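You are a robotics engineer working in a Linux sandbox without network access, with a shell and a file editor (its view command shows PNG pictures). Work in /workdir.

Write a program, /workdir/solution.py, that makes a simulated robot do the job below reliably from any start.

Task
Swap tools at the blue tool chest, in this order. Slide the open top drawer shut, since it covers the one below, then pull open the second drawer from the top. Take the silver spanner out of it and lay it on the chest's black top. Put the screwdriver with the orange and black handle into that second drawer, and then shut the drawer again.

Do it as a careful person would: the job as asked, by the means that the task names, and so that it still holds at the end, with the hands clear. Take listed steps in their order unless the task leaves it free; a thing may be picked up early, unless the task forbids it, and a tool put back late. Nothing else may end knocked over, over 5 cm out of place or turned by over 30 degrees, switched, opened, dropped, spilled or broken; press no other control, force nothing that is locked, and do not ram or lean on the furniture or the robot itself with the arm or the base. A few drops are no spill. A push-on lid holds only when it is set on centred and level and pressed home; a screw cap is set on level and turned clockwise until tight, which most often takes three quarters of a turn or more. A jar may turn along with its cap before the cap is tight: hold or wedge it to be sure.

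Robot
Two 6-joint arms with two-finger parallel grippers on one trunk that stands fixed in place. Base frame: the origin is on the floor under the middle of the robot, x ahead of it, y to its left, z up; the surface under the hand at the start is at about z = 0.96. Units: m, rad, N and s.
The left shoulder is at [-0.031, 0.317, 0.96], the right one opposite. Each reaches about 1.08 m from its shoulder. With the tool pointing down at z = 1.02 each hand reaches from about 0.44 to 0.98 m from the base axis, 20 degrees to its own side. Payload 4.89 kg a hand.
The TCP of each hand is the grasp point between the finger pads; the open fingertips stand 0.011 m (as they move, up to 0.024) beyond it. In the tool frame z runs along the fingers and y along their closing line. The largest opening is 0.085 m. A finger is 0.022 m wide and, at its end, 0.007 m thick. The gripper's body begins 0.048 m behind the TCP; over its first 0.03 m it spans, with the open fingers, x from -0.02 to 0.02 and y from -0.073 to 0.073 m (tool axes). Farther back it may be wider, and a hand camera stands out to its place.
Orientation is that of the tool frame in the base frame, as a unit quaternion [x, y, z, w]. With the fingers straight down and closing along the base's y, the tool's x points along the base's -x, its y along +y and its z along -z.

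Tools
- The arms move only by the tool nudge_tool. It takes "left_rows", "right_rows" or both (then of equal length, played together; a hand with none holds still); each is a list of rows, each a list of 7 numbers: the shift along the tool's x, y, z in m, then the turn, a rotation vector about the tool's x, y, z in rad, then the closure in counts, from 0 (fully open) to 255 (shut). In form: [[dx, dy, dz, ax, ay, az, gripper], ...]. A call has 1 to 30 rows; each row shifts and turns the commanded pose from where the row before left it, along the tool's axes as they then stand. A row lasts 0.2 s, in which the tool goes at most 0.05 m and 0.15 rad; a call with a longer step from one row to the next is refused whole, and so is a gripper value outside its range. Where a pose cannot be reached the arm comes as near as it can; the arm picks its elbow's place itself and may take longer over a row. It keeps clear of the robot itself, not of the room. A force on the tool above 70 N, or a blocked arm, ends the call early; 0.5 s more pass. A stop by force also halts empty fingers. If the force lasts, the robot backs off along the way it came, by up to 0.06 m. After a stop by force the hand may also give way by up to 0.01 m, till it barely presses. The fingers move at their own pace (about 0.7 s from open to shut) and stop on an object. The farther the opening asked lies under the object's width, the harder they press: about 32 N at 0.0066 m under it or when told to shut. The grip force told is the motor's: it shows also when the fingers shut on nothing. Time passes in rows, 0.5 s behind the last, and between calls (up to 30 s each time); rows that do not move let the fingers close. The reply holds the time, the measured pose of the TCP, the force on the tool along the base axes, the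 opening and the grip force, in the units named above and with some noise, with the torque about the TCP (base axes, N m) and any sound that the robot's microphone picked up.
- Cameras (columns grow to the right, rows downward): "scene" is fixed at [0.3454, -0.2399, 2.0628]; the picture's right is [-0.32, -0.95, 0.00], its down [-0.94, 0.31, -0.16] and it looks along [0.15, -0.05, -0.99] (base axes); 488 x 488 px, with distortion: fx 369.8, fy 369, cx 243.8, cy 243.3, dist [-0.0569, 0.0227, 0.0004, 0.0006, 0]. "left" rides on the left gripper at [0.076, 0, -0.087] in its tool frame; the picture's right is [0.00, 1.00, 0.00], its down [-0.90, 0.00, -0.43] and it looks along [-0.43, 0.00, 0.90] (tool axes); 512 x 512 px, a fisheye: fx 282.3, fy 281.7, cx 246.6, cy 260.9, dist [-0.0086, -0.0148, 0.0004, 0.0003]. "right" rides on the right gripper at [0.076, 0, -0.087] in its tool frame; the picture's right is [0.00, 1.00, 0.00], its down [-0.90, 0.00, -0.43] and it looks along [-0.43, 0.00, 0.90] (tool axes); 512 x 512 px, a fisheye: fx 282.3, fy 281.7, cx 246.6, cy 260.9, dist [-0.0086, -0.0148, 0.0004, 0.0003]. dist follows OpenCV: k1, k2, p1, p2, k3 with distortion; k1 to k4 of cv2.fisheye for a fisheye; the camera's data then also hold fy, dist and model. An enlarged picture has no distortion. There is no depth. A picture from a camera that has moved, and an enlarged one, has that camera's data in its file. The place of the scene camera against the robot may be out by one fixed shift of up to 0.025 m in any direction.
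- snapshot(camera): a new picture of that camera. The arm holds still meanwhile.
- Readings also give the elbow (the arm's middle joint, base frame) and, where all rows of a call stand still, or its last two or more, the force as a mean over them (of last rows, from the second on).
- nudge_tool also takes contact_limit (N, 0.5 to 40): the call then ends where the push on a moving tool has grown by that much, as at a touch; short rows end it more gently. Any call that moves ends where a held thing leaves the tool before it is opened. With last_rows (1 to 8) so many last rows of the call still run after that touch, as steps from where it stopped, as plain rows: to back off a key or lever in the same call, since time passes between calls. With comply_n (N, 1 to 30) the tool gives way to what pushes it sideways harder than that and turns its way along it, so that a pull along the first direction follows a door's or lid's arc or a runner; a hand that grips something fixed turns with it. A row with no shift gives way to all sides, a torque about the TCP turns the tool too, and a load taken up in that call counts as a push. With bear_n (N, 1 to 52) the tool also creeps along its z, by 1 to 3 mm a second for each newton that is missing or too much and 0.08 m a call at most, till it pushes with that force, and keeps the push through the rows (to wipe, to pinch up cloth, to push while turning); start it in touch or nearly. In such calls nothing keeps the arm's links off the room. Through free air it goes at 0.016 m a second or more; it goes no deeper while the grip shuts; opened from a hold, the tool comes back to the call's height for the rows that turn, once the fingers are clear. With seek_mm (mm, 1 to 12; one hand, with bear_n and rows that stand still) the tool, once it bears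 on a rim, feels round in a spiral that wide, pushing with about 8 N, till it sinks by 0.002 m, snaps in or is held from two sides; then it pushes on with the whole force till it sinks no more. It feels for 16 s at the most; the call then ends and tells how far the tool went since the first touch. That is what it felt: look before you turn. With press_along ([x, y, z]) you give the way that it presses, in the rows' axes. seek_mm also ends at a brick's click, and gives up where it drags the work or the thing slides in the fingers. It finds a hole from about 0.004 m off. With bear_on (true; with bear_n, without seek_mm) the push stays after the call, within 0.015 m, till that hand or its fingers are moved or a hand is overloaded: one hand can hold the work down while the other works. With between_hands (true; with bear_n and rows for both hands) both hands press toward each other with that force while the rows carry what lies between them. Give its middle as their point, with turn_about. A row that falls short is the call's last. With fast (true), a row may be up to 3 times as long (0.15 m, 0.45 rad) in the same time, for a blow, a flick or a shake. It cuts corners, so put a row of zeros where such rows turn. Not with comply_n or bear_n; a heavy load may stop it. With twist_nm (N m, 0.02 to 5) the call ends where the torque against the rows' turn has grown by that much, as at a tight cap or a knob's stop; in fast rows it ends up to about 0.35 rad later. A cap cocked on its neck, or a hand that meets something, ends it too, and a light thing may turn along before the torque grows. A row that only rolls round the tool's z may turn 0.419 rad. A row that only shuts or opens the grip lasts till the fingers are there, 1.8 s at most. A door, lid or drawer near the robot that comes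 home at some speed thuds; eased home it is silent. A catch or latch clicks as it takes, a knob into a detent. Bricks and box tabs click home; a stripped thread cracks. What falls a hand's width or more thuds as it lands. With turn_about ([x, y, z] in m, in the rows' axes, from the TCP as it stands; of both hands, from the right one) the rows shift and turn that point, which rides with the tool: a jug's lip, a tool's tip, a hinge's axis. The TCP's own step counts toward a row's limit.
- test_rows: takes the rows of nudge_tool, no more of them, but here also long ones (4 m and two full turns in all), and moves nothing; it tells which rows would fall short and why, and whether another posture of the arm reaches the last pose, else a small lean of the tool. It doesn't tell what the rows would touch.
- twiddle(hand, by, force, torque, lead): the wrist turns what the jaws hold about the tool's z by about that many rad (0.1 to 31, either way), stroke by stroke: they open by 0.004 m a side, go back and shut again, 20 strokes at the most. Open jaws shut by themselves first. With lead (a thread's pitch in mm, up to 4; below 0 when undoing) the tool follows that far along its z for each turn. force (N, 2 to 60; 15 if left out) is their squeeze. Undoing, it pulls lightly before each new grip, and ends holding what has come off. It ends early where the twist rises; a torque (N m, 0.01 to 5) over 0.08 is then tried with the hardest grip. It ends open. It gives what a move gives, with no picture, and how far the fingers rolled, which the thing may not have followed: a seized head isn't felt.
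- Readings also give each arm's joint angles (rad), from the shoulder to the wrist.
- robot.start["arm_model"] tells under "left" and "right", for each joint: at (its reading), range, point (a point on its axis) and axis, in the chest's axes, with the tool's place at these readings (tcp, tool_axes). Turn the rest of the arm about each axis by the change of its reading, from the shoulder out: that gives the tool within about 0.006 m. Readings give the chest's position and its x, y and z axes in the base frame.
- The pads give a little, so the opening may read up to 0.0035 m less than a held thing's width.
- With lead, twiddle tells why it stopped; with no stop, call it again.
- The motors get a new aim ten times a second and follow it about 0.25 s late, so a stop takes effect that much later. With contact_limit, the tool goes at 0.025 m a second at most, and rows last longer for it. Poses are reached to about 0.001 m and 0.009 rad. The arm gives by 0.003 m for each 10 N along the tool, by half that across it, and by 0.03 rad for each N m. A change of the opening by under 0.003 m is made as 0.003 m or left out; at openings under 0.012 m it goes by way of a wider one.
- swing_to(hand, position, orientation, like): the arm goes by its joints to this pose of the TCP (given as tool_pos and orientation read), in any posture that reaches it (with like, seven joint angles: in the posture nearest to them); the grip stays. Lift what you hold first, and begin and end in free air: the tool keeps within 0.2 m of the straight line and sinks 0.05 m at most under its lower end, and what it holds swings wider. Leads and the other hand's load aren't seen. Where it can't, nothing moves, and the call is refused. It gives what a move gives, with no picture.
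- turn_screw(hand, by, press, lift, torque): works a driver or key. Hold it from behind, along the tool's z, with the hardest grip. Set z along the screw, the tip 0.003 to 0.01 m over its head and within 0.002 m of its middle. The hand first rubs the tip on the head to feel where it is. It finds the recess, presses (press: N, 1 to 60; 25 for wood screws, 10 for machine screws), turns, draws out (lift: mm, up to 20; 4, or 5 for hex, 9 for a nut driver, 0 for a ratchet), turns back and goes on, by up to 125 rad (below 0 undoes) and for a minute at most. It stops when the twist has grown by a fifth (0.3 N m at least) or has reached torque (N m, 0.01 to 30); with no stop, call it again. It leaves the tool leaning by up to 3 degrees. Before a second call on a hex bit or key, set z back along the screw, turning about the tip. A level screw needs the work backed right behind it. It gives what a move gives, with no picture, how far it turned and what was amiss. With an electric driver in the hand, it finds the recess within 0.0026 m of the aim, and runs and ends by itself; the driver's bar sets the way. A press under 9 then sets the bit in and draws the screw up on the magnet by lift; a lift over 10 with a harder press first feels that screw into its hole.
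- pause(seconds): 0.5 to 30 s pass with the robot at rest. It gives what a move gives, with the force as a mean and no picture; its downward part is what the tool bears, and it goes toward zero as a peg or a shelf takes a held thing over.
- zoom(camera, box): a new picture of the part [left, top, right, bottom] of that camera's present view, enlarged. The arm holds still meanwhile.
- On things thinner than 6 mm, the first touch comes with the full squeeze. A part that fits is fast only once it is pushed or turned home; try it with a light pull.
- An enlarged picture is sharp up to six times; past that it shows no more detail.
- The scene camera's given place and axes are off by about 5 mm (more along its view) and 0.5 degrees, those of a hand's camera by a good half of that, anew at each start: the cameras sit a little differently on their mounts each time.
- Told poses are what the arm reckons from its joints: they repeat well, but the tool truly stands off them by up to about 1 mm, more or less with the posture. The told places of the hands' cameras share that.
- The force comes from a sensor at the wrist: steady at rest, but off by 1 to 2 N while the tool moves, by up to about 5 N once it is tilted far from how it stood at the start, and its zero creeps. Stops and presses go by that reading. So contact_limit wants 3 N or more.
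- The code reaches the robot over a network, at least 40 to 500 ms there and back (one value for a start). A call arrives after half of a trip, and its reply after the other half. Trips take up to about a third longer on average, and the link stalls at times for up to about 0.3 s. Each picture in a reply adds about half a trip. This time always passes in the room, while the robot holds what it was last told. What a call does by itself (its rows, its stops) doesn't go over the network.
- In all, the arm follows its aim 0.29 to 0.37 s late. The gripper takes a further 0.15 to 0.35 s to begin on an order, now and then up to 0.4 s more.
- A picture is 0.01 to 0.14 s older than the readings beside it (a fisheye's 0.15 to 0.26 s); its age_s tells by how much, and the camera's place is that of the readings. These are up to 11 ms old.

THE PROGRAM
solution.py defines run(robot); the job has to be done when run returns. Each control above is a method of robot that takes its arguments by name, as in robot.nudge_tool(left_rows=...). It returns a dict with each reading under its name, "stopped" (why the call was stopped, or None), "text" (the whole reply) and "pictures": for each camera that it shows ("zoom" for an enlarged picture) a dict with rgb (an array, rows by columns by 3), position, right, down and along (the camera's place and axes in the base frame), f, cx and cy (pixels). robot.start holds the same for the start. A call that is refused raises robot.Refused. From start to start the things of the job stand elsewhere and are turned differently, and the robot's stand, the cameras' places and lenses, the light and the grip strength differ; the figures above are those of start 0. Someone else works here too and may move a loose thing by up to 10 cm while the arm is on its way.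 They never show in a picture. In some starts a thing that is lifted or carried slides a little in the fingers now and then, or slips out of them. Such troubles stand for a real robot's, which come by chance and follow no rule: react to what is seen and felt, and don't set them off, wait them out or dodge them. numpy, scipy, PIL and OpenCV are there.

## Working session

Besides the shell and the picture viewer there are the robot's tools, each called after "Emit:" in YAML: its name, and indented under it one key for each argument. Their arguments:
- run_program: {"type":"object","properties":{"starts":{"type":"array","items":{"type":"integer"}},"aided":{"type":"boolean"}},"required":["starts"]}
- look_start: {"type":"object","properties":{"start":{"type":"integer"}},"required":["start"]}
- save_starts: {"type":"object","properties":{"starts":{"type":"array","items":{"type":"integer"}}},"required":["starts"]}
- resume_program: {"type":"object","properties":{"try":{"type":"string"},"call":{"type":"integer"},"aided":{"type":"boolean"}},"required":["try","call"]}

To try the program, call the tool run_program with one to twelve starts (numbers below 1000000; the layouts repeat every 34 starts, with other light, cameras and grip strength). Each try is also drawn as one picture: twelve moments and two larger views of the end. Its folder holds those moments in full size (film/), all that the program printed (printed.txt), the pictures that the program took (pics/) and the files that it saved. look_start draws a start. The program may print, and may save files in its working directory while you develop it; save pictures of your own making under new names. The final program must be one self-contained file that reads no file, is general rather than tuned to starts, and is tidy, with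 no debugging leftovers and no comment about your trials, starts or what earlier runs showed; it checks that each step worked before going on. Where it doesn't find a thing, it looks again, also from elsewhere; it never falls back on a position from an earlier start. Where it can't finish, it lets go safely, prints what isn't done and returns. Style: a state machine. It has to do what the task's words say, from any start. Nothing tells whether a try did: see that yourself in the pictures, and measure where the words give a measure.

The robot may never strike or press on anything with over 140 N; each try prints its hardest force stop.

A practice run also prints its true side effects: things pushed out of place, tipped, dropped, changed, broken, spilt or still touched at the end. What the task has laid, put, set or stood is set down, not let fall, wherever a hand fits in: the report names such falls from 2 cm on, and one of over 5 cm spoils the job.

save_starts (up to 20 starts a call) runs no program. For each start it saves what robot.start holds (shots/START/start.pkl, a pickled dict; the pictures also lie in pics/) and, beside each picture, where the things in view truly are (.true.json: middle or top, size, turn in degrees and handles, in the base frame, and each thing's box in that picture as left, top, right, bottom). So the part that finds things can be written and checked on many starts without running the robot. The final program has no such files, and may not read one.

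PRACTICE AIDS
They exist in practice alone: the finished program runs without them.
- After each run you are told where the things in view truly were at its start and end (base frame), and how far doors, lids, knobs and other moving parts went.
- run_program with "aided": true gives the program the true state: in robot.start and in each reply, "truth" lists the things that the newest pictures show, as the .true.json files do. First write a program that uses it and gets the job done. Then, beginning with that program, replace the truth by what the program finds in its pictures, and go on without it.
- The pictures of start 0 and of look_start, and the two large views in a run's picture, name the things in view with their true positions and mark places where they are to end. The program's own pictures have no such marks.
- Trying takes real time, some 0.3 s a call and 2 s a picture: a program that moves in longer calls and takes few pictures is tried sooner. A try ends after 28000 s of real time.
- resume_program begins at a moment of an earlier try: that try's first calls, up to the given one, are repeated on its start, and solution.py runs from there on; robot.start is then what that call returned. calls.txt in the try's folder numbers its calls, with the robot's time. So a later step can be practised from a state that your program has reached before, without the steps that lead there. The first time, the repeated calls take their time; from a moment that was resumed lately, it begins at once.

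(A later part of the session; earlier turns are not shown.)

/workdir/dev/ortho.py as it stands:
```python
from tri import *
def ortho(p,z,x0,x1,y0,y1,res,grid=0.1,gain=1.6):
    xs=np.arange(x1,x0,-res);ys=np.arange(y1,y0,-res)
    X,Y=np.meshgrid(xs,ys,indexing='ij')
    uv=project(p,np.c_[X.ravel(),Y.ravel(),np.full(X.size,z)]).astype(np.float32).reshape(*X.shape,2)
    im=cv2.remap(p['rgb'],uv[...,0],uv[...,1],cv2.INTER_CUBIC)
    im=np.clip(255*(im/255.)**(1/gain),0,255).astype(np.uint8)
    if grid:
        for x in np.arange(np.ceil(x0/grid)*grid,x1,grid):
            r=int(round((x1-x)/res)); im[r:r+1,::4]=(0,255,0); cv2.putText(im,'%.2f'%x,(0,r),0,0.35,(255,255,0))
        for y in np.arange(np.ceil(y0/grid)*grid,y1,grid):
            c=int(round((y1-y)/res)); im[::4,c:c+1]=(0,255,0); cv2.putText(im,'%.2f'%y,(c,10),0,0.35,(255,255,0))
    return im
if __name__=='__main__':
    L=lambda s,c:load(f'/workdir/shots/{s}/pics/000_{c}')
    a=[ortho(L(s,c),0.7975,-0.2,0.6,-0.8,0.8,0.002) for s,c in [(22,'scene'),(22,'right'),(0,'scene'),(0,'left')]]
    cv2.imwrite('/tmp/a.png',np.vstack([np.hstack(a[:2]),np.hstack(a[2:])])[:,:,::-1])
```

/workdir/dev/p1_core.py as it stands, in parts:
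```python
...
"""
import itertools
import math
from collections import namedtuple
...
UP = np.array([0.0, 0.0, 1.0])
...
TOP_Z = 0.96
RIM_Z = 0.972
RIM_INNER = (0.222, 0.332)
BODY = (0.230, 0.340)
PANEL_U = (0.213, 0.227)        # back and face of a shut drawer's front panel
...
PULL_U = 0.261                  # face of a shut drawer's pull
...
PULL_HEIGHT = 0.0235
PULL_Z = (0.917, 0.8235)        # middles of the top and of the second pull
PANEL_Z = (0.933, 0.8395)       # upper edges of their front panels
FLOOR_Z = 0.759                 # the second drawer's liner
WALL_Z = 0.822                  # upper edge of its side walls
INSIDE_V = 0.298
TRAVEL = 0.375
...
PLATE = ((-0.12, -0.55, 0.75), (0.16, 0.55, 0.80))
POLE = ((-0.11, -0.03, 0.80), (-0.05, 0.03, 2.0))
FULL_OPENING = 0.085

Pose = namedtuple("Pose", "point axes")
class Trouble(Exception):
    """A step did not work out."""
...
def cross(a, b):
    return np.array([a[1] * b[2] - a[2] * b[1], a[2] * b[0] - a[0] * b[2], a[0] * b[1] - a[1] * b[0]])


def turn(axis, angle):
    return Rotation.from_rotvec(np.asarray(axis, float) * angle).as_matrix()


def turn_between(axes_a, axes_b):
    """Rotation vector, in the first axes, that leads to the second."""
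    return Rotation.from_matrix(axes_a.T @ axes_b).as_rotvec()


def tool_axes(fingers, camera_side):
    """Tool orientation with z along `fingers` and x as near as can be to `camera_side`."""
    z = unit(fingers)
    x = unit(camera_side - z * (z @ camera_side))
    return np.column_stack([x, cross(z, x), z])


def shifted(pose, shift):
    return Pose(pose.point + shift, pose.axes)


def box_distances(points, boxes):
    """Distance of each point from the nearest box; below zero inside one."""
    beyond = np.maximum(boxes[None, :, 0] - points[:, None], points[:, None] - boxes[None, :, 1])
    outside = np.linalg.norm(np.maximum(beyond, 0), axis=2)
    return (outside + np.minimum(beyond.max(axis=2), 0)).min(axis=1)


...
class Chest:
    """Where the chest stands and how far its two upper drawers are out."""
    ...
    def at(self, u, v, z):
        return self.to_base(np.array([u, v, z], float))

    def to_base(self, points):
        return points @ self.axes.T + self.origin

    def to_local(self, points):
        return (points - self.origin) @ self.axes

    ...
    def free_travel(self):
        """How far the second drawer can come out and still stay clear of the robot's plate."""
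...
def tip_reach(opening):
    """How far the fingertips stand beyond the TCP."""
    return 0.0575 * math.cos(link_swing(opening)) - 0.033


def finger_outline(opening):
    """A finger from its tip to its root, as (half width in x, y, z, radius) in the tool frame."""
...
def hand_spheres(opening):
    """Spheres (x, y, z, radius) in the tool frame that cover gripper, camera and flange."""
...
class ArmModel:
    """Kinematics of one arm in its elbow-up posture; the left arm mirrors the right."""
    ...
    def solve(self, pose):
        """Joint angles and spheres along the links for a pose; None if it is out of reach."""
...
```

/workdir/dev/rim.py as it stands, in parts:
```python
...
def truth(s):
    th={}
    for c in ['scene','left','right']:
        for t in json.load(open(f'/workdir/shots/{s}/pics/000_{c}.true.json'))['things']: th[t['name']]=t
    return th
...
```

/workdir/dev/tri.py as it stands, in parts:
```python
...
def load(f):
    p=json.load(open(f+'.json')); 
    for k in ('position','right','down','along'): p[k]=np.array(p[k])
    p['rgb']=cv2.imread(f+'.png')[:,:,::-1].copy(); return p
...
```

```bash
cd /workdir/dev; cat > p2_see.py <<'EOF'


# ---------------------------------------------------------------- pictures

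class View:
    """One picture with its camera, and the pixels that the camera's own hand leaves free."""

    def __init__(self, picture, hand=None, opening=FULL_OPENING):
        self.picture = picture
        self.eye = np.array(picture["position"], float)
        self.axes = np.column_stack([picture["right"], picture["down"], picture["along"]])
        self.rgb = picture["rgb"].astype(np.float32)
        red, _, blue = cv2.split(cv2.GaussianBlur(self.rgb, (0, 0), 0.6))
        self.blue = np.clip((blue - red) / (blue + red + 20), -0.05, 0.45)
        self.free = np.ones(self.blue.shape, np.float32)
        if hand is not None:
            self.free *= ~self.covered(hand, opening)

    def pixels(self, points):
        x, y, z = np.moveaxis((points - self.eye) @ self.axes, -1, 0)
        k = self.picture["dist"]
        if self.picture["model"] == "fisheye":
            off = np.hypot(x, y) + 1e-9
            t = np.minimum(np.arctan2(off, z), 1.5)
            scale = t * (1 + k[0] * t ** 2 + k[1] * t ** 4 + k[2] * t ** 6 + k[3] * t ** 8) / off
            a, b = x * scale, y * scale
        else:
            x, y = x / np.maximum(z, 1e-3), y / np.maximum(z, 1e-3)
            r = x * x + y * y
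            scale = 1 + k[0] * r + k[1] * r ** 2 + k[4] * r ** 3
            a = x * scale + 2 * k[2] * x * y + k[3] * (r + 2 * x * x)
            b = y * scale + 2 * k[3] * x * y + k[2] * (r + 2 * y * y)
        return (self.picture["cx"] + self.picture["f"] * a).astype(np.float32), \
               (self.picture["cy"] + self.picture["fy"] * b).astype(np.float32)

    def covered(self, hand, opening):
        """Pixels behind the gripper or outside the fisheye's circle."""
        outline = np.array(finger_outline(opening)[:5])
        finger = np.vstack([np.linspace(a, b, 5) for a, b in zip(outline, outline[1:])])
        spheres = [(a * x, b * y, z, radius) for x, y, z, radius in finger for a in (-1, 0, 1) for b in (-1, 1)]
        spheres = np.array(spheres + [(0.02, y, -0.066, 0.004) for y in np.linspace(-0.04, 0.04, 21)])
        centres = hand.point + spheres[:, :3] @ hand.axes.T
        radii = self.picture["f"] * (spheres[:, 3] + 0.005) / np.linalg.norm(centres - self.eye, axis=1)
        mask = np.zeros(self.blue.shape, np.uint8)
        for column, row, radius in zip(*self.pixels(centres), radii):
            cv2.circle(mask, (int(column), int(row)), int(radius), 1, -1)
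        rows, columns = np.indices(mask.shape)
        rim = np.hypot(columns - self.picture["cx"], rows - self.picture["cy"]) > 0.98 * self.picture["f"]
        return (np.maximum.accumulate(mask, axis=0) > 0) | rim

    def sample(self, image, points):
        """The image's values at a grid of points in the room, and which of them are in view."""
        columns, rows = self.pixels(points)
        return (cv2.remap(image, columns, rows, cv2.INTER_LINEAR),
                cv2.remap(self.free, columns, rows, cv2.INTER_LINEAR) > 0.99)

    def blue_step(self, points, shift):
        """How much bluer the picture is at points + shift than at points - shift."""
        (high, seen_high), (low, seen_low) = (self.sample(self.blue, points + s) for s in (shift, -shift))
        return (high - low) * (seen_high & seen_low)


def level_grid(first, second, z):
    a, b = np.meshgrid(first, second, indexing="ij")
    return np.stack([a, b, np.full(a.shape, z)], axis=-1)


def rim_sides(view, chest):
    """For the four sides of the top, how clearly the view shows blue rim outside black mat."""
    eye = chest.to_local(view.eye)
    points, shifts = np.zeros((4, 60, 3)), np.zeros((4, 60, 3))
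    for side, (axis, sign) in enumerate(itertools.product((0, 1), (1, -1))):
        points[side, :, axis] = sign * RIM_INNER[axis]
        points[side, :, 1 - axis] = np.linspace(-0.96, 0.96, 60) * RIM_INNER[1 - axis]
        points[side, :, 2] = RIM_Z if sign * eye[axis] > RIM_INNER[axis] else TOP_Z
        shifts[side, :, axis] = sign * 0.004
    return view.blue_step(chest.to_base(points), shifts @ chest.axes.T).mean(axis=1)


def spot_chest(view):
    """The chest's rough place: where a blue frame of the rim's size best fits the view."""
    cell, size = 0.008, 57
    xs, ys = np.arange(-0.3, 1.8, cell), np.arange(-1.5, 1.5, cell)
    blue, _ = view.sample(view.blue, level_grid(xs, ys, RIM_Z))
    lines = cv2.GaussianBlur(cv2.morphologyEx(blue, cv2.MORPH_TOPHAT, np.ones((7, 7))), (0, 0), 1.0)
    corners = np.array([[1, 1], [1, -1], [-1, -1], [-1, 1]]) * np.array(BODY) * 0.99
    fits = []
    for heading in np.radians(np.arange(0, 180, 2)):
        frame = np.zeros((2 * size + 1,) * 2, np.float32)
        outline = size + (corners @ turn(UP, heading)[:2, :2].T)[:, ::-1] / cell
        cv2.polylines(frame, [np.round(outline).astype(np.int32)], True, 1.0)
        _, score, _, (column, row) = cv2.minMaxLoc(cv2.filter2D(lines, -1, frame / frame.sum()))
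        fits.append((score, xs[row], ys[column], heading))
    _, x, y, heading = max(fits)
    faces_robot = x * math.cos(heading) + y * math.sin(heading) < 0
    return Chest(x, y, heading if faces_robot else heading + math.pi)


def fit_chest(views, guess):
    """The chest's place near a guess that fits the views best, and how clear each side is there."""
    def placed(change):
        return Chest(*guess.at(change[0], change[1], 0)[:2], guess.heading + change[2] / BODY[1])

    def misfit(change):
        return -sum(rim_sides(view, placed(change)).sum() for view in views)

    steps = np.arange(-0.04, 0.041, 0.008)
    change = np.array(min(itertools.product(steps, steps, (-0.007, 0, 0.007)), key=misfit))
    simplex = change + np.vstack([np.zeros(3), 0.004 * np.eye(3)])
    chest = placed(minimize(misfit, change, method="Nelder-Mead",
                            options=dict(initial_simplex=simplex, xatol=2e-4, fatol=1e-4)).x)
    return chest, np.max([rim_sides(view, chest) for view in views], axis=0)


def see_drawer(view, chest, index):
    """How far a drawer is out, from the blue edge of its front over its dark inside; else None."""
    drawn = np.arange(0.03, TRAVEL + 0.02, 0.001)
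    edge = chest.to_base(level_grid(PANEL_U[0] + drawn, np.linspace(-0.27, 0.27, 55), PANEL_Z[index]))
    step = view.blue_step(edge, 0.005 * chest.out).mean(axis=1)
    best = step.argmax()
    return drawn[best] if step[best] > 0.1 else None
EOF
cat > t_chest.py <<'EOF'
exec(open('p1_core.py').read()+open('p2_see.py').read())
from rim import truth
import pickle,time
np.set_printoptions(precision=2,suppress=True)
def err(c,ch): return np.r_[1000*ch.to_local(c.origin)[:2], math.degrees((c.heading-ch.heading+math.pi)%(2*math.pi)-math.pi)]
for s in range(40):
    d=pickle.load(open(f'/workdir/shots/{s}/start.pkl','rb'))
    top=truth(s)['tool chest top']; ch=Chest(*top['top'][:2],math.radians(top['yaw']-90))
    t0=time.time(); v=View(d['pictures']['scene']); c=spot_chest(v); t1=time.time()
    c1,q1=fit_chest([v],c)
    hv=[View(d['pictures'][h],Pose(np.array(d[h+'_tool_pos']),Rotation.from_quat(d[h+'_orientation']).as_matrix())) for h in ('left','right')]
    c2,q2=fit_chest(hv,c1)
    print(s,err(c,ch),err(c1,ch),q1,err(c2,ch),q2,[None if x is None else round(x,3) for x in [see_drawer(v,c1,0)]+[see_drawer(w,c2,0) for w in hv]],round(t1-t0,1),round(time.time()-t1,1))
cv2.imwrite('/tmp/a.png',np.hstack([(w.rgb**0.7*5.2+80*(1-w.free[...,None])*np.array([1,0,0])).clip(0,255)[:,:,::-1] for w in hv]))
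EOF
python3 t_chest.py
```

```text
0 [ 1.41 21.21  1.  ] [-3.71 20.97 -0.08] [0.21 0.24 0.07 0.26] [-2.94 -8.62 -0.19] [0.29 0.11 0.34 0.  ] [np.float64(0.121), np.float64(0.125), np.float64(0.111)] 0.4 0.2
1 [ 18. -10.   0.] [  9.51 -10.93   0.05] [0.21 0.25 0.25 0.26] [-1.18  5.27 -0.03] [0.21 0.   0.18 0.11] [np.float64(0.121), np.float64(0.123), np.float64(0.123)] 0.3 0.2
2 [4. 6. 0.] [-2.07  7.94  0.17] [0.2  0.29 0.23 0.25] [1.21 7.63 0.16] [0.15 0.   0.01 0.23] [np.float64(0.12), np.float64(0.123), np.float64(0.125)] 0.3 0.2
3 [10. 20.  0.] [ 3.25 19.6   0.21] [0.16 0.22 0.22 0.17] [1.06 3.83 0.13] [0.23 0.   0.17 0.1 ] [np.float64(0.121), np.float64(0.12), np.float64(0.122)] 0.3 0.2
4 [  2. -12.   0.] [ -7.52 -12.86  -0.11] [0.24 0.27 0.26 0.26] [ 2.52 -0.09  0.42] [0.17 0.   0.23 0.11] [np.float64(0.123), np.float64(0.121), np.float64(0.122)] 0.3 0.2
5 [-6.  8.  0.] [-11.84   8.01   0.09] [0.27 0.27 0.25 0.31] [ 8.05  1.12 -0.09] [0.19 0.   0.09 0.21] [np.float64(0.123), np.float64(0.114), np.float64(0.12)] 0.3 0.2
6 [-4.  8.  0.] [-7.04 11.14  0.16] [0.2  0.22 0.3  0.08] [ 0.26 -1.48  0.3 ] [0.16 0.   0.2  0.01] [np.float64(0.127), np.float64(0.125), np.float64(0.12)] 0.3 0.2
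7 [-12. -10.   0.] [-16.75  -5.32  -0.01] [0.25 0.18 0.19 0.22] [ 5.91  1.78 -0.31] [0.15 0.   0.12 0.13] [np.float64(0.121), np.float64(0.121), np.float64(0.122)] 0.4 0.2
8 [ 10. -10.   0.] [  9.68 -15.56   0.35] [0.23 0.31 0.24 0.28] [1.73 6.89 0.16] [0.16 0.   0.04 0.2 ] [np.float64(0.12), np.float64(0.122), np.float64(0.123)] 0.3 0.2
9 [ 18. -26.   0.] [  6.09 -30.63   0.36] [0.18 0.23 0.23 0.19] [0.88 3.68 0.25] [0.18 0.   0.18 0.22] [np.float64(0.121), np.float64(0.121), np.float64(0.123)] 0.3 0.2
10 [10. 12.  0.] [ 5.33 15.75 -0.18] [0.15 0.24 0.28 0.23] [ 4.65 -1.17  0.21] [0.21 0.   0.16 0.08] [np.float64(0.122), np.float64(0.112), np.float64(0.121)] 0.3 0.2
11 [10. -2.  0.] [ 7.8  -6.8  -0.17] [0.16 0.25 0.18 0.21] [ 2.08  4.06 -0.51] [0.15 0.   0.14 0.14] [np.float64(0.118), np.float64(0.121), np.float64(0.122)] 0.3 0.2
12 [26.  6.  0.] [19.3   5.75 -0.05] [0.15 0.24 0.18 0.17] [ 7.21 -0.5  -0.65] [0.16 0.   0.2  0.06] [np.float64(0.117), np.float64(0.119), np.float64(0.122)] 0.3 0.2
13 [-6. 24.  0.] [-15.27  25.31  -0.24] [0.21 0.24 0.24 0.26] [ 1.12  1.15 -0.13] [0.16 0.   0.02 0.22] [np.float64(0.124), np.float64(0.122), np.float64(0.122)] 0.3 0.2
14 [12. -0.  0.] [ 7.44 -3.64 -0.06] [0.27 0.21 0.15 0.32] [ 3.    7.12 -0.72] [0.13 0.   0.06 0.17] [np.float64(0.121), np.float64(0.121), np.float64(0.123)] 0.3 0.2
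15 [18. -2.  0.] [15.32  1.13 -0.52] [0.18 0.24 0.26 0.23] [1.14 2.38 0.58] [0.19 0.   0.11 0.19] [np.float64(0.12), np.float64(0.123), np.float64(0.119)] 0.3 0.2
16 [ 4. -8.  0.] [-2.65 -9.7  -0.1 ] [0.25 0.21 0.17 0.25] [ 5.13 -2.8   0.4 ] [0.14 0.   0.16 0.  ] [np.float64(0.126), np.float64(0.122), np.float64(0.118)] 0.3 0.2
17 [10. 12.  0.] [ 0.64 11.11 -0.62] [0.23 0.27 0.29 0.27] [-0.83  3.97  0.65] [0.19 0.   0.11 0.2 ] [np.float64(0.123), np.float64(0.126), np.float64(0.119)] 0.3 0.2
18 [18. -8.  0.] [13.29 -1.71 -0.12] [0.18 0.3  0.32 0.29] [ 0.79  2.07 -0.45] [0.18 0.   0.07 0.3 ] [np.float64(0.123), np.float64(0.121), np.float64(0.124)] 0.3 0.2
19 [ -6. -18.   2.] [-15.76 -20.64   0.97] [0.18 0.23 0.2  0.22] [ 5.8   5.42 -0.08] [0.19 0.   0.04 0.25] [np.float64(0.127), np.float64(0.123), np.float64(0.119)] 0.3 0.2
20 [10.  2.  0.] [ 2.96 -2.1  -0.27] [0.12 0.21 0.25 0.08] [ 4.78 -1.01  0.05] [0.22 0.   0.12 0.22] [np.float64(0.119), np.float64(0.122), np.float64(0.12)] 0.3 0.2
21 [18. 16.  0.] [ 6.86 11.89  0.3 ] [0.29 0.18 0.14 0.35] [-1.52  2.03 -0.11] [0.19 0.   0.17 0.31] [np.float64(0.123), np.float64(0.125), np.float64(0.122)] 0.3 0.2
22 [2. 8. 0.] [-5.76  6.14 -0.01] [0.16 0.22 0.23 0.17] [-0.51  0.03  0.1 ] [0.17 0.   0.15 0.19] [np.float64(0.119), np.float64(0.121), np.float64(0.123)] 0.3 0.2
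23 [ -6. -18.   0.] [-13.35 -18.95   0.11] [0.26 0.29 0.23 0.28] [-0.3   1.88  0.26] [0.16 0.   0.15 0.09] [np.float64(0.123), np.float64(0.124), np.float64(0.12)] 0.3 0.2
24 [-4.  6.  0.] [-6.61  1.19 -0.1 ] [0.27 0.29 0.26 0.32] [ 4.13 -0.04 -0.  ] [0.12 0.   0.16 0.1 ] [np.float64(0.123), np.float64(0.121), np.float64(0.126)] 0.3 0.2
25 [ 12. -10.   0.] [ 4.78 -9.72  0.2 ] [0.24 0.28 0.27 0.26] [-2.03  5.15  0.34] [0.2  0.   0.06 0.23] [np.float64(0.123), np.float64(0.124), np.float64(0.12)] 0.3 0.2
26 [-14.  14.   0.] [-20.2   17.4   -0.13] [0.24 0.18 0.26 0.3 ] [ 1.26  1.65 -0.04] [0.18 0.   0.15 0.03] [np.float64(0.123), np.float64(0.122), np.float64(0.122)] 0.3 0.2
27 [-6.  6.  0.] [-12.56  10.7   -0.38] [0.18 0.22 0.24 0.25] [-0.72  9.17 -0.22] [0.18 0.   0.12 0.23] [np.float64(0.122), np.float64(0.123), np.float64(0.125)] 0.3 0.2
28 [ 2. 14.  0.] [-1.77 11.4  -0.39] [0.23 0.28 0.23 0.26] [-0.65  4.72  0.18] [0.19 0.   0.08 0.27] [np.float64(0.119), np.float64(0.124), np.float64(0.122)] 0.3 0.2
29 [ 10. -12.   0.] [-0.78 -9.1  -0.02] [0.19 0.25 0.3  0.16] [1.57 3.29 0.02] [0.18 0.   0.08 0.27] [np.float64(0.125), np.float64(0.122), np.float64(0.124)] 0.3 0.2
30 [12.  4.  0.] [7.61 2.95 0.09] [0.28 0.27 0.2  0.33] [ 5.17  5.21 -0.97] [0.12 0.   0.03 0.21] [np.float64(0.122), np.float64(0.12), np.float64(0.121)] 0.3 0.2
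31 [ 2. 30.  2.] [-6.34 27.89  0.83] [0.21 0.24 0.28 0.22] [ 5.06  2.44 -0.2 ] [0.23 0.   0.16 0.13] [np.float64(0.185), np.float64(0.124), np.float64(0.12)] 0.3 0.2
32 [ 2. 16.  0.] [-8.71 14.46  0.02] [0.13 0.23 0.   0.21] [0.75 2.84 0.55] [0.17 0.   0.13 0.1 ] [np.float64(0.117), np.float64(0.122), np.float64(0.12)] 0.3 0.2
33 [ 2. -2.  0.] [ 3.56 -1.42 -0.31] [0.09 0.23 0.09 0.2 ] [ 2.04  0.67 -0.19] [0.17 0.   0.13 0.02] [np.float64(0.116), np.float64(0.122), np.float64(0.123)] 0.3 0.2
34 [24.04 -1.41  1.  ] [20.42 -5.69 -0.46] [0.14 0.19 0.07 0.25] [-4.09 -2.69  0.17] [0.32 0.05 0.39 0.  ] [np.float64(0.115), np.float64(0.192), np.float64(0.109)] 0.3 0.2
35 [26. 14.  0.] [22.23 10.99  0.36] [0.09 0.22 0.12 0.12] [-3.09  1.86 -0.28] [0.22 0.   0.13 0.26] [np.float64(0.113), np.float64(0.122), np.float64(0.124)] 0.3 0.2
36 [ -4. -10.   0.] [ -9.33 -11.69  -0.37] [0.24 0.31 0.32 0.29] [ 3.46 -1.96  0.28] [0.15 0.   0.14 0.02] [np.float64(0.124), np.float64(0.123), np.float64(0.123)] 0.3 0.2
37 [ 26. -12.   0.] [ 16.64 -16.68  -0.17] [0.16 0.21 0.26 0.11] [-0.12  1.62  0.08] [0.17 0.   0.14 0.16] [np.float64(0.18), np.float64(0.122), np.float64(0.121)] 0.3 0.2
38 [26. -4.  0.] [20.82 -5.06 -0.3 ] [0.19 0.22 0.25 0.25] [1.87 3.32 0.37] [0.24 0.   0.08 0.21] [np.float64(0.121), np.float64(0.123), np.float64(0.121)] 0.3 0.2
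39 [10. -0.  0.] [ 5.57 -0.73  0.15] [0.2  0.29 0.29 0.23] [2.19 3.74 0.05] [0.19 0.   0.15 0.17] [np.float64(0.122), np.float64(0.123), np.float64(0.124)] 0.3 0.2[ WARN:0@21.935] global loadsave.cpp:1063 imwrite_ Unsupported depth image for selected encoder is fallbacked to CV_8U.
```

View /tmp/a.png

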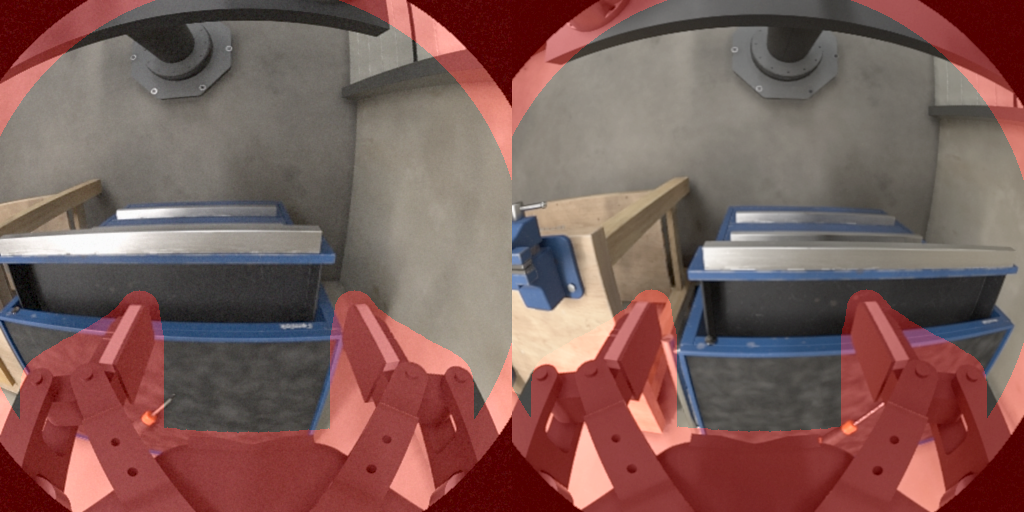

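```bash
cd /workdir/dev; python3 - <<'EOF'
s=open('p2_see.py').read()
s=s.replace('''    best = step.argmax()
    return drawn[best] if step[best] > 0.1 else None
''','''    if step.max() < 0.1:
        return None
    innermost = np.argmax(step > 0.5 * step.max())
    return float(drawn[innermost + step[innermost:innermost + 15].argmax()])
''')
open('p2_see.py','w').write(s)
s=open('p1_core.py').read()
s=s.replace("import itertools\n","import heapq\nimport itertools\n")
open('p1_core.py','w').write(s)
EOF
cat > p3_things.py <<'EOF'


# ---------------------------------------------------------------- the two tools

# A tool: its extent behind and ahead of the grip point with its half width there, the
# height of its axis, the openings to come with and to be read when it is held.
Thing = namedtuple("Thing", "name outline height opening held rolls shifts")
SPANNER = Thing("spanner", ((-0.075, 0.013), (-0.04, 0.008), (0, 0.008), (0.04, 0.008), (0.075, 0.015)),
                0.003, 0.042, (0.005, 0.022), (0,), (0, -0.02, 0.02, -0.04, 0.04))
SCREWDRIVER = Thing("screwdriver", ((-0.04, 0.017), (-0.01, 0.017), (0.02, 0.017), (0.045, 0.016),
                                    (0.08, 0.005), (0.115, 0.005), (0.15, 0.005)),
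                    0.0155, 0.062, (0.02, 0.04), (0, -8, 8, -15, 15, -22, 22, -29, 29), (0, -0.02, 0.02))

# Where a tool lies: its grip point and its direction (toward the blade or the open jaw).
Lie = namedtuple("Lie", "point way")


def thing_spheres(thing, lie):
    return np.array([[*(lie.point + along * lie.way), radius] for along, radius in thing.outline])
EOF
cat > p4_move.py <<'EOF'


# ---------------------------------------------------------------- moving

def best_first(options, penalty):
    """Yield (cost, option) pairs' options by cost plus penalty; a penalty of None drops one."""
    heap = [(cost, rank, False, option) for rank, (cost, option) in enumerate(options)]
    heapq.heapify(heap)
    while heap:
        cost, rank, judged, option = heapq.heappop(heap)
        if judged:
            yield option
            continue
        extra = penalty(option)
        if extra is not None:
            heapq.heappush(heap, (cost + extra, rank, True, option))


class Arm:
    """One arm: its readings, the pose it was last sent to, and straight moves."""

    def __init__(self, cell, side):
        self.cell, self.side = cell, side
        self.model = ArmModel(cell.reading, side)
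        self.aim = self.pose
        self.closure = 0
        self.load = np.zeros((0, 4))
        self.rest = Pose(np.array([0.36, -0.34, 1.28]) * self.model.mirror, tool_axes(-UP, np.array([-1.0, 0, 0])))

    @property
    def pose(self):
        reading = self.cell.reading
        return Pose(np.array(reading[self.side + "_tool_pos"]),
                    Rotation.from_quat(reading[self.side + "_orientation"]).as_matrix())

    @property
    def opening(self):
        return self.cell.reading[self.side + "_gripper_width"]

    def spheres(self, pose, opening, load):
        """Joint angles and the spheres of links, hand and load in the base frame; None if out of reach."""
        solved = self.model.solve(pose)
        if solved is None:
            return None
        hand = np.vstack([hand_spheres(opening), load])
        hand[:, :3] = pose.point + hand[:, :3] @ pose.axes.T
        return solved[0], np.vstack([hand, solved[1]])

    def line(self, start, end, step=0.04, turn_step=0.12):
        """Poses along a straight move; the last joint goes the way that its range allows."""
        ends = [self.model.solve(pose) for pose in (start, end)]
        spins = [0.0, 0.0] if None in ends else [joints[5] * self.model.mirror[1] for joints, _ in ends]
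        first = start.axes @ turn(UP, -spins[0])
        swing = turn_between(first, end.axes @ turn(UP, -spins[1]))
        spin = spins[1] - spins[0]
        angle = np.linalg.norm(swing[:2]) + max(abs(swing[2] + spin), 1e-6)
        count = math.ceil(max(np.linalg.norm(end.point - start.point) / step, angle / turn_step))
        return [Pose(start.point + t * (end.point - start.point), first @ turn(swing, t) @ turn(UP, spins[0] + t * spin))
                for t in np.arange(1, count + 1) / count]

    def path(self, corners, **steps):
        return [pose for a, b in zip(corners, corners[1:]) for pose in self.line(a, b, **steps)]

    def rows(self, poses):
        return [[*map(float, a.axes.T @ (b.point - a.point)), *map(float, turn_between(a.axes, b.axes)), self.closure]
                for a, b in zip([self.aim] + poses, poses)]

    def agrees(self, corners):
        """Whether the robot's own check finds every pose along these corners reachable."""
        poses = self.path([self.aim] + corners, step=0.15, turn_step=0.45)
        if len(poses) > 30:
            poses = self.path([self.aim] + corners, step=0.4, turn_step=1.0)
        try:
            reply = self.cell.robot.test_rows(**{self.side + "_rows": self.rows(poses)})
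        except self.cell.robot.Refused:
            return True
        return "fall short" not in reply["text"]

    def follow(self, poses, **limits):
        """Go through the poses; False if a touch, or anything else, ended the move early."""
        for first in range(0, len(poses), 30):
            part = poses[first:first + 30]
            stopped = self.cell.nudge(**{self.side + "_rows": self.rows(part)}, **limits)
            self.aim, pose = part[-1], self.pose
            off = np.linalg.norm(pose.point - self.aim.point)
            turned = np.linalg.norm(turn_between(pose.axes, self.aim.axes))
            if stopped or off > 0.0025 or turned > 0.02:
                self.aim = pose
            if stopped or off > 0.01 or turned > 0.06:
                return False
        return True

    def shift(self, shift, step=0.02, **limits):
        return self.follow(self.line(self.aim, shifted(self.aim, shift), step), **limits)

    def set_opening(self, opening, wait=True):
        closure = round(255 * (1 - opening / FULL_OPENING))
        changed, self.closure = closure != self.closure, closure
        if wait and (changed or abs(self.opening - opening) > 0.004):
            self.follow([self.aim])

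    def look(self):
        reply = self.cell.robot.snapshot(camera=self.side)
        return View(reply["pictures"][self.side], self.pose, min(self.opening, FULL_OPENING))


class Cell:
    """The robot in its room: both arms, the chest, and ways that keep clear of them."""

    def __init__(self, robot):
        self.robot = robot
        self.reading = robot.start
        self.arms = [Arm(self, "right"), Arm(self, "left")]
        self.chest = None

    def nudge(self, **arguments):
        self.reading = self.robot.nudge_tool(**arguments)
        return self.reading["stopped"]

    def other(self, arm):
        return self.arms[arm is self.arms[0]]

    def room(self, arm, poses, opening, load=None, sunk=0.0, tips=True):
        """Least clearance and least joint margin over the poses; None if one is out of reach.

        The other arm counts as standing at rest. Without `tips` the pads are left out.
        """
        other = self.other(arm)
        _, resting = other.spheres(other.rest, FULL_OPENING, other.load)
        boxes = np.array([PLATE, POLE]), self.chest.boxes(sunk) if self.chest else None
        clearance, margin = math.inf, math.inf
        for pose in poses:
            placed = arm.spheres(pose, opening, arm.load if load is None else load)
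            if placed is None:
                return None
            joints, spheres = placed
            centres, radii = np.hsplit(spheres[0 if tips else 12:], [3])
            gaps = [box_distances(centres, boxes[0]) - 0.02,
                    (np.linalg.norm(centres[:, None] - resting[:, :3], axis=2) - resting[:, 3]).min(axis=1) - 0.03]
            if self.chest:
                gaps.append(box_distances(self.chest.to_local(centres), boxes[1]))
            clearance = min(clearance, (np.min(gaps, axis=0) - radii[:, 0]).min())
            margin = min(margin, arm.model.margin(joints))
        return clearance, margin

    def penalty(self, arm, poses, opening, least=0.004, **options):
        """Cost for tight room or joints near their ends at these poses; None if they will not do."""
        room = self.room(arm, poses, opening, **options)
        if room is None or room[0] < least or room[1] < 0.08:
            return None
        return 2500 * max(0, 0.016 - room[0]) + 60 * max(0, 0.35 - room[1])

    def route(self, arm, start, goal, opening, load=None):
        """Corners of a clear way between two poses, or None."""
        def raised(pose, z):
            return shifted(pose, max(0, z - pose.point[2]) * UP)

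        def backed(pose, by):
            return shifted(pose, by * self.chest.out)

        ways = [[]]
        if self.chest:
            gap = (PULL_U + PANEL_U[0] + self.chest.drawn[1]) / 2
            crosswise = Pose(backed(start, gap - self.chest.to_local(start.point)[0]).point, goal.axes)
            for z in (1.03, 1.07, 1.15):
                up, over = raised(start, z), raised(goal, z)
                ways += [[up], [over], [up, over], [backed(up, 0.06), backed(over, 0.06)]]
                if len(arm.load if load is None else load) and start.point[2] < TOP_Z:
                    ways += [[crosswise, raised(crosswise, z), over]]
        ends = self.room(arm, [start, goal], opening, load, sunk=-0.03)
        if ends is None:
            return None
        for least in (0.02, 0.005):
            for via in ways:
                room = self.room(arm, arm.path([start] + via + [goal]), opening, load, sunk=-0.03)
                if room and room[0] >= min(least, ends[0] - 0.002) and room[1] >= min(0.08, ends[1] - 0.03):
                    return via + [goal]
        return None

    def park(self, arm):
        if np.linalg.norm(arm.aim.point - arm.rest.point) > 0.02 and not self.travel(arm, arm.rest):
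            raise Trouble(f"the {arm.side} arm found no way to its rest")

    def travel(self, arm, goal, opening=None, then=(), step=0.04):
        """Go to the goal by a clear way, if the poses in `then` can be reached after it."""
        widest = min(max(arm.opening, opening or 0), FULL_OPENING)
        corners = self.route(arm, arm.aim, goal, widest)
        if corners is None:
            return False
        if goal is not arm.rest:
            self.park(self.other(arm))
        if not arm.agrees(corners + list(then)):
            return False
        if opening is not None:
            arm.set_opening(opening, wait=False)
        if not arm.follow(arm.path([arm.aim] + corners, step=step, turn_step=3 * step)):
            raise Trouble(f"the {arm.side} arm was stopped on its way")
        if opening is not None:
            arm.set_opening(opening)
        return True

    def change_cost(self, arm):
        """A small cost for waking an arm while the other one is already at work."""
        other = self.other(arm)
        return 4 * (np.linalg.norm(other.aim.point - other.rest.point) > 0.02)

    def survey(self, target, distance, slant, bearing=0):
        """A hand camera's view of a point, from about this distance, slant and side."""
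        def stand(arm, more_distance, more_slant, more_bearing):
            toward = turn(UP, math.radians(bearing + more_bearing)) @ -self.chest.out
            sight, fingers = (math.sin(a) * toward - math.cos(a) * UP
                              for a in np.radians([slant + more_slant, slant + more_slant - 16]))
            axes = tool_axes(fingers, -toward - UP)
            return arm, Pose(target - (distance + more_distance) * sight - axes @ CAMERA, axes)

        options = [(300 * abs(d) + abs(s) + 0.3 * abs(b) + self.change_cost(arm), stand(arm, d, s, b))
                   for arm in self.arms for d in (0, -0.05, 0.05) for s in (0, 8, -8, 16) for b in (0, -25, 25)]
        for arm, pose in best_first(options, lambda o: self.penalty(o[0], [o[1]], FULL_OPENING, 0.01, sunk=-0.03)):
            if self.travel(arm, pose, FULL_OPENING):
                arm.follow([arm.aim])
                return arm.look()
        raise Trouble("no viewpoint can be reached")

    def overview(self):
        """The fixed camera's view, with both arms out of the way."""
        for arm in self.arms:
            self.park(arm)
        return View(self.robot.snapshot(camera="scene")["pictures"]["scene"])
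EOF
sed -i 's/^FULL_OPENING = 0.085/FULL_OPENING = 0.085\nCAMERA = np.array([0.076, 0.0, -0.087])     # a hand camera in its tool frame/' p1_core.py
cat > p5_job.py <<'EOF'


# ---------------------------------------------------------------- the job

HOVER = 0.07            # a hand waits this far short of a grip or of a place
BELOW = 0.012           # surfaces count as this much lower for a hand that is to touch them


def grip_pose(thing, lie, flip, lean, roll, shift):
    """The pose with the open fingertips astride a tool and just on the surface under it."""
    axes = turn(lie.way, math.radians(roll)) @ tool_axes(-UP, flip * lie.way) @ turn((0, 1, 0), math.radians(lean))
    opening = grip_opening(thing, roll)
    sag = 0.011 * abs(axes[2, 0]) + (opening / 2 + 0.007) * abs(axes[2, 1])
    past_axis = (thing.height - sag) / -axes[2, 2]
    return Pose(lie.point + shift * lie.way + (past_axis - tip_reach(opening)) * axes[:, 2], axes)


def grip_opening(thing, roll):
    """A rolled hand comes with a narrower opening, or its lower finger would land too soon."""
    return thing.opening - 0.0006 * abs(roll)


def backed_off(pose, distance=HOVER):
    return shifted(pose, -distance * pose.axes[:, 2])


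class Job:
    """The state machine. Each state does one step, checks it and returns the next state."""

    def __init__(self, robot):
        self.cell = Cell(robot)
        self.arm = None
        self.thing = SPANNER
        self.lies = {}
        self.held = None
        self.to_do = ["shut the top drawer", "open the second drawer", "lay the spanner on the top",
                      "put the screwdriver into the second drawer", "shut the second drawer"]

    @property
    def chest(self):
        return self.cell.chest

    def run(self):
        state, visits = self.find_chest, {}
        while state:
            key = state.__name__, len(self.to_do)
            visits[key] = visits.get(key, 0) + 1
            if visits[key] > 8:
                return self.give_up()
            print("state", state.__name__, self.thing.name, self.cell.reading["clock"])
            try:
                state = state()
            except Trouble as trouble:
                print(f"{state.__name__}: {trouble}")

    def give_up(self):
        print("Not done: " + "; ".join(self.to_do))

    # ------------------------------------------------ the chest and its drawers

    def find_chest(self):
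        cell = self.cell
        views = [View(cell.robot.start["pictures"][arm.side], arm.pose) for arm in cell.arms]
        overview = cell.overview()
        cell.chest, _ = fit_chest([overview], spot_chest(overview))
        cell.chest.drawn[0] = see_drawer(overview, cell.chest, 0) or TRAVEL
        views.append(cell.survey(cell.chest.at(0.06, 0, TOP_Z), 0.47, 38))
        chest, sides = fit_chest(views, cell.chest)
        if sides[0] < 0.08 or sides[2:].max() < 0.08:
            raise Trouble("the chest is not clearly in view")
        cell.chest = chest
        drawn = [see_drawer(view, chest, 0) for view in views]
        chest.drawn[0] = float(np.median([d for d in drawn if d is not None] or [0]))
        return self.shut_top

    def push_in(self, index, until):
        """Push a drawer by its pull with the shut fingers, till it is out by `until` or home."""
        cell, chest = self.cell, self.chest

        def touching(v, lean, bearing, drawn):
            toward = turn(UP, math.radians(bearing)) @ -chest.out
            axes = tool_axes(math.sin(math.radians(lean)) * toward - math.cos(math.radians(lean)) * UP, -toward)
            corner = axes @ (-0.011, 0, tip_reach(0))
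            return Pose(chest.at(PULL_U + drawn, v, PULL_Z[index]) - corner, axes)

        def penalty(option):
            arm, place = option
            costs = []
            for drawn in np.linspace(start, until, 4):
                chest.drawn[index] = drawn
                costs.append(cell.penalty(arm, [touching(*place, drawn), touching(*place, drawn + 0.035)], 0, tips=False))
            chest.drawn[index] = start
            return None if None in costs else max(costs)

        start = chest.drawn[index]
        options = [(60 * abs(v) + 0.2 * abs(lean - 30) + 0.2 * abs(bearing) + cell.change_cost(arm), (arm, (v, lean, bearing)))
                   for arm in cell.arms for v in (0, -0.08, 0.08, -0.16, 0.16)
                   for lean in (10, 20, 30, 40, 50) for bearing in (0, -20, 20)]
        for arm, place in best_first(options, penalty):
            end = touching(*place, until)
            if cell.travel(arm, touching(*place, start + 0.035), 0, then=[end]):
                break
        else:
            raise Trouble("the drawer's pull is out of reach")
        if until:
            arm.follow(arm.line(arm.aim, end), contact_limit=40)
        else:
            if arm.follow(arm.line(arm.aim, shifted(end, 0.014 * chest.out)), contact_limit=40):
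                arm.shift(-0.03 * chest.out, step=0.002, contact_limit=20)
        left = (arm.pose.point - end.point) @ chest.out + until
        arm.shift(0.035 * chest.out)
        chest.drawn[index] = max(left, 0.0)
        return left

    def shut_top(self):
        left = self.push_in(0, 0)
        if abs(left) > 0.013:
            raise Trouble(f"the top drawer stopped {left:.3f} m from home")
        self.chest.origin += left * self.chest.out
        self.chest.drawn[0] = 0.0
        self.to_do.pop(0)
        return self.unlatch

    def unlatch(self):
        """Pinch the second pull with a level hand and draw it out of its catch."""
        cell, chest = self.cell, self.chest
        stroke, opening = 0.085, 0.055

        def pinching(v, bearing, camera_side, drawn):
            axes = tool_axes(turn(UP, math.radians(bearing)) @ -chest.out, camera_side * chest.side)
            return Pose(chest.at(PULL_U - 0.001 + drawn, v, PULL_Z[1]), axes)

        def penalty(option):
            arm, place = option
            return cell.penalty(arm, [pinching(*place, drawn) for drawn in (0.012, 0.06, stroke + 0.04)],
                                opening, tips=False)

        options = [(40 * abs(v) + 0.3 * abs(bearing) + cell.change_cost(arm), (arm, (v, bearing, side)))
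                   for arm in cell.arms for v in (0, -0.07, 0.07, -0.14, 0.14, -0.21, 0.21)
                   for bearing in (0, -12, 12, -24, 24) for side in (1, -1)]
        for arm, place in best_first(options, penalty):
            grip = pinching(*place, 0)
            if cell.travel(arm, pinching(*place, 0.06), opening, then=[grip, pinching(*place, stroke + 0.04)]):
                break
        else:
            raise Trouble("the second pull is out of reach")
        arm.follow(arm.line(arm.aim, grip), contact_limit=8)
        arm.set_opening(0)
        held = abs(arm.opening - PULL_HEIGHT) < 0.006
        held = held and arm.shift(0.02 * chest.out, step=0.003) and arm.shift((stroke - 0.02) * chest.out, step=0.008)
        held = held and abs(arm.opening - PULL_HEIGHT) < 0.006
        chest.drawn[1] = max(0.0, (arm.pose.point - grip.point) @ chest.out)
        arm.set_opening(opening)
        arm.shift(0.04 * chest.out)
        if not held:
            raise Trouble("the fingers lost the second pull")
        return self.draw_out

    def draw_out(self):
        """Hook the shut fingers behind the second drawer's front and pull it open."""
        cell, chest = self.cell, self.chest
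        start, goal = chest.drawn[1], chest.free_travel()

        def hooking(v, lean, camera_side, drawn):
            axes = tool_axes(-math.sin(math.radians(lean)) * chest.out - math.cos(math.radians(lean)) * UP,
                             turn(UP, math.radians(camera_side)) @ chest.out)
            on_edge = axes @ (0, 0, tip_reach(0) - 0.016)
            return Pose(chest.at(PANEL_U[0] + drawn - 0.012, v, PANEL_Z[1]) - on_edge, axes)

        def penalty(option):
            arm, place = option
            entry = hooking(*place, start - 0.012)
            costs = [cell.penalty(arm, [backed_off(entry), entry], 0, tips=False)]
            chest.drawn[1] = goal
            costs.append(cell.penalty(arm, [hooking(*place, goal - 0.012)], 0, tips=False))
            chest.drawn[1] = start
            return None if None in costs else max(costs)

        options = [(60 * abs(v) + 0.3 * lean + 0.03 * side + cell.change_cost(arm), (arm, (v, lean, side)))
                   for arm in cell.arms for v in (0, -0.08, 0.08, -0.16, 0.16)
                   for lean in (12, 18, 24, 30) for side in (0, 180)]
        for arm, place in best_first(options, penalty):
            entry, end = hooking(*place, start - 0.012), hooking(*place, goal)
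            if cell.travel(arm, backed_off(entry, 0.05), 0, then=[entry, end]):
                break
        else:
            raise Trouble("the second drawer's front is out of reach")
        if arm.follow(arm.line(arm.aim, entry), contact_limit=6):
            arm.follow(arm.line(arm.aim, end), contact_limit=40)
            chest.drawn[1] = max(start, goal + (arm.pose.point - end.point) @ chest.out)
            arm.shift(-0.012 * chest.out)
        arm.follow(arm.line(arm.aim, backed_off(arm.aim, 0.06)))
        self.view = self.look_into_drawer()
        seen = see_drawer(self.view, chest, 1)
        print("drawn", chest.drawn, seen)
        if seen is None or seen < goal - 0.02:
            chest.drawn[1] = seen or 0.0
            raise Trouble("the second drawer is not open")
        self.to_do.pop(0)
        return self.find_thing

    def look_into_drawer(self, v=0, slant=5, bearing=0):
        return self.cell.survey(self.chest.at(BODY[0] + self.chest.drawn[1] / 2, v, FLOOR_Z), 0.4, slant, bearing)

    def shut_second(self):
        if self.chest.drawn[1] > 0.2:
            self.push_in(1, 0.12)
            return self.shut_second
        left = self.push_in(1, 0)
        if abs(left) > 0.006:
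            raise Trouble(f"the second drawer stopped {left:.3f} m from home")
        self.chest.drawn[1] = 0.0
        self.to_do.pop(0)
        return self.finish

    def finish(self):
        self.cell.overview()

    # ------------------------------------------------ the tools

    def look_at_top(self, v=0, slant=30, bearing=0):
        return self.cell.survey(self.chest.at(0.03, v, TOP_Z), 0.43, slant, bearing)

    def in_drawer(self, lie):
        return lie.point[2] < WALL_Z

    def note(self, view):
        """Note where the view shows the tools; returns those that it shows."""
        found = see_things(view, self.chest)
        self.lies.update(found)
        return found

    def find_thing(self):
        look = self.look_into_drawer if self.thing is SPANNER else self.look_at_top
        if self.thing not in self.note(look()):
            raise Trouble("not seen")
        return self.grip

    def grips(self):
        """Ways to take the present tool where it lies, best first, as (arm, pose, opening)."""
        cell, thing, lie = self.cell, self.thing, self.lies[self.thing]

        def built(option):
            arm, shape = option
            return arm, grip_pose(thing, lie, *shape), grip_opening(thing, shape[2])

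        def penalty(option):
            arm, pose, opening = built(option)
            cost = cell.penalty(arm, [pose, backed_off(pose)], opening, sunk=BELOW + 0.006)
            return cost if cost is None else cost + 3 * np.linalg.norm(turn_between(arm.aim.axes, pose.axes))

        options = [(abs(lean) + 2.5 * abs(roll) + 500 * abs(shift) + cell.change_cost(arm), (arm, (flip, lean, roll, shift)))
                   for arm in cell.arms for flip in (1, -1) for lean in range(-40, 61, 5)
                   for roll in thing.rolls for shift in thing.shifts]
        return map(built, best_first(options, penalty))

    def grip(self):
        cell, thing = self.cell, self.thing
        for arm, pose, opening in self.grips():
            if cell.travel(arm, backed_off(pose), opening, then=[pose]):
                break
        else:
            raise Trouble(f"the {thing.name} is out of reach")
        self.arm, before = arm, self.lies[thing]
        arm.follow([arm.aim])
        if thing not in self.note(arm.look()):
            return self.find_thing
        lie = self.lies[thing]
        swing = math.asin(cross(before.way, lie.way)[2]) * np.sign(before.way @ lie.way)
        if np.linalg.norm(lie.point - before.point) > 0.015 or abs(swing) > 0.2:
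            print("moved", before, lie)
            return self.grip
        spin = turn(UP, swing)
        pose = Pose(lie.point + spin @ (pose.point - before.point), spin @ pose.axes)
        fingers = pose.axes[:, 2]
        arm.follow(arm.line(arm.aim, backed_off(pose, 0.045)))
        arm.follow(arm.line(arm.aim, backed_off(pose, 0.01)), contact_limit=5)
        arm.shift(0.02 * fingers, step=0.002, contact_limit=4)
        short = (pose.point - arm.pose.point) @ fingers
        print("short", short)
        arm.shift(-(tip_reach(thing.held[0]) - tip_reach(opening)) * fingers * (thing is SPANNER) - 0.001 * UP)
        arm.set_opening(0)
        print("grip", arm.opening)
        if not thing.held[0] < arm.opening < thing.held[1]:
            arm.set_opening(opening)
            arm.shift(-HOVER * fingers)
            return self.find_thing
        self.held = arm.pose, lie
        return self.carry

    def holding(self):
        return self.thing.held[0] < self.arm.opening < self.thing.held[1]

    def places(self):
        """Poses in which the held tool lies well within its goal surface, best first."""
        cell, chest, arm, thing = self.cell, self.chest, self.arm, self.thing
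        grip, lie = self.held
        if thing is SPANNER:
            z, low, high = TOP_Z, (-RIM_INNER[0], -RIM_INNER[1]), RIM_INNER
        else:
            z, low, high = FLOOR_Z, (PULL_U, -INSIDE_V), (PANEL_U[0] + chest.drawn[1], INSIDE_V)
        others = [thing_spheres(other, at) for other, at in self.lies.items() if other is not thing]

        def placed(u, v, spin):
            return Lie(chest.at(u, v, z + thing.height), turn(UP, spin) @ lie.way)

        def pose_for(u, v, spin):
            return Pose(placed(u, v, spin).point + turn(UP, spin) @ (grip.point - lie.point), turn(UP, spin) @ grip.axes)

        def penalty(place):
            spheres = thing_spheres(thing, placed(*place))
            flat = chest.to_local(spheres[:, :3])[:, :2]
            edge = (np.minimum(flat - low, high - flat).min(axis=1) - spheres[:, 3]).min()
            apart = min([np.linalg.norm(spheres[:, None, :3] - other[:, :3], axis=2).min() for other in others] + [1])
            if edge < 0.015 or apart < 0.08:
                return None
            pose = pose_for(*place)
            cost = cell.penalty(arm, [pose, backed_off(pose, 0.05)], thing.opening, load=np.zeros((0, 4)), sunk=BELOW + 0.006)
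            return cost if cost is None else cost + 600 * max(0, 0.07 - edge) + 300 * max(0, 0.17 - apart)

        here = chest.to_local(lie.point)
        options = [(30 * math.hypot(u - here[0], v - here[1]) + 3 * abs(spin), (u, v, spin))
                   for u in np.arange(low[0] + 0.04, high[0] - 0.03, 0.025) for v in np.arange(-0.24, 0.241, 0.04)
                   for spin in np.radians(np.arange(-180, 180, 15))]
        return ((pose_for(*place), placed(*place)) for place in best_first(options, penalty))

    def carry(self):
        cell, arm, thing = self.cell, self.arm, self.thing
        grip, lie = self.held
        load = thing_spheres(thing, lie)
        load[:, :3] = (load[:, :3] - grip.point) @ grip.axes
        arm.load = load
        arm.shift(-0.05 * grip.axes[:, 2], step=0.01)
        if self.holding():
            arm.look()
            for pose, goal in self.places():
                try:
                    if cell.travel(arm, backed_off(pose, 0.05), then=[pose], step=0.025):
                        break
                except Trouble:
                    break
            else:
                raise Trouble("no place")
        arm.load = np.zeros((0, 4))
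        if not self.holding():
            print("lost it")
            return self.find_thing
        arm.look()
        fingers = pose.axes[:, 2]
        if arm.follow(arm.line(arm.aim, backed_off(pose, 0.01)), contact_limit=5):
            arm.shift(0.025 * fingers, step=0.002, contact_limit=4)
        print("short", (pose.point - arm.pose.point) @ fingers, arm.opening)
        arm.set_opening(arm.opening + 0.02)
        arm.shift(-HOVER * fingers)
        arm.set_opening(FULL_OPENING)
        self.note(arm.look())
        self.to_do.pop(0)
        if thing is SPANNER:
            self.thing = SCREWDRIVER
            return self.find_thing
        self.look_into_drawer()
        return self.shut_second


def run(robot):
    Job(robot).run()
EOF
cat > aid.py <<'EOF'


import json
_LOG = []
def _truth(reply):
    return {t['name']: t for t in reply.get('truth', [])}
_look = Arm.look
def _look2(self):
    reply = self.cell.robot.snapshot(camera=self.side)
    v = View(reply["pictures"][self.side], self.pose, min(self.opening, FULL_OPENING)); v.truth = _truth(reply)
    c = self.cell.chest
    _LOG.append(dict(clock=reply['clock'], side=self.side, eye=list(map(float, v.eye)), point=self.pose.point.tolist(), axes=self.pose.axes.tolist(), opening=self.opening,
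                     chest=[float(c.origin[0]), float(c.origin[1]), float(c.heading)] + [float(d) for d in c.drawn] if c else None, truth=v.truth, held=len(self.load) > 0))
    json.dump(_LOG, open('views.json', 'w'))
    return v
Arm.look = _look2
def see_things(view, chest):
    out = {}
    for thing, name, shift in ((SPANNER, 'spanner', 0), (SCREWDRIVER, 'cross screwdriver', 0.009)):
        t = view.truth.get(name)
        if t:
            way = np.array([math.cos(math.radians(t['yaw'])), math.sin(math.radians(t['yaw'])), 0])
            p = np.array(t['handles'][0]) + shift * way
            p[2] = (TOP_Z if p[2] > 0.9 else FLOOR_Z) + thing.height
            out[thing] = Lie(p, way)
    return out
EOF
cat > trace.py <<'EOF'


_nudge = Cell.nudge
def _nudge2(self, **a):
    r = _nudge(self, **a); l = self.reading
    for h in ('left', 'right'):
        if h + '_rows' in a:
            extra = [x for x in l['text'].split('\n') if not x.startswith(('left', 'right', 'chest', 'clock', 'stopped'))]
            print('   ', l['clock'], h[0], len(a[h + '_rows']), a.get('contact_limit', ''), l[h + '_tool_pos'], 'F', l[h + '_contact_force'], 'w', l[h + '_gripper_width'], l[h + '_grip_force'], 'q', np.round(np.delete(l[h + '_joint angles'], 2), 2).tolist(), (r or '')[:110], extra or '')
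    return r
Cell.nudge = _nudge2
_agrees = Arm.agrees
def _agrees2(self, corners):
    r = _agrees(self, corners)
    if not r: print('    disagrees', self.side, [c.point.round(3).tolist() for c in corners], self.cell.robot.test_rows(**{self.side + "_rows": self.rows(self.path([self.aim] + corners, step=0.4, turn_step=1.0))})['text'])
    return r
Arm.agrees = _agrees2
EOF
cat p1_core.py p2_see.py p3_things.py p4_move.py p5_job.py aid.py trace.py > ../solution.py; cd ..; python3 -c "import solution"
```

```text
(no output)
```

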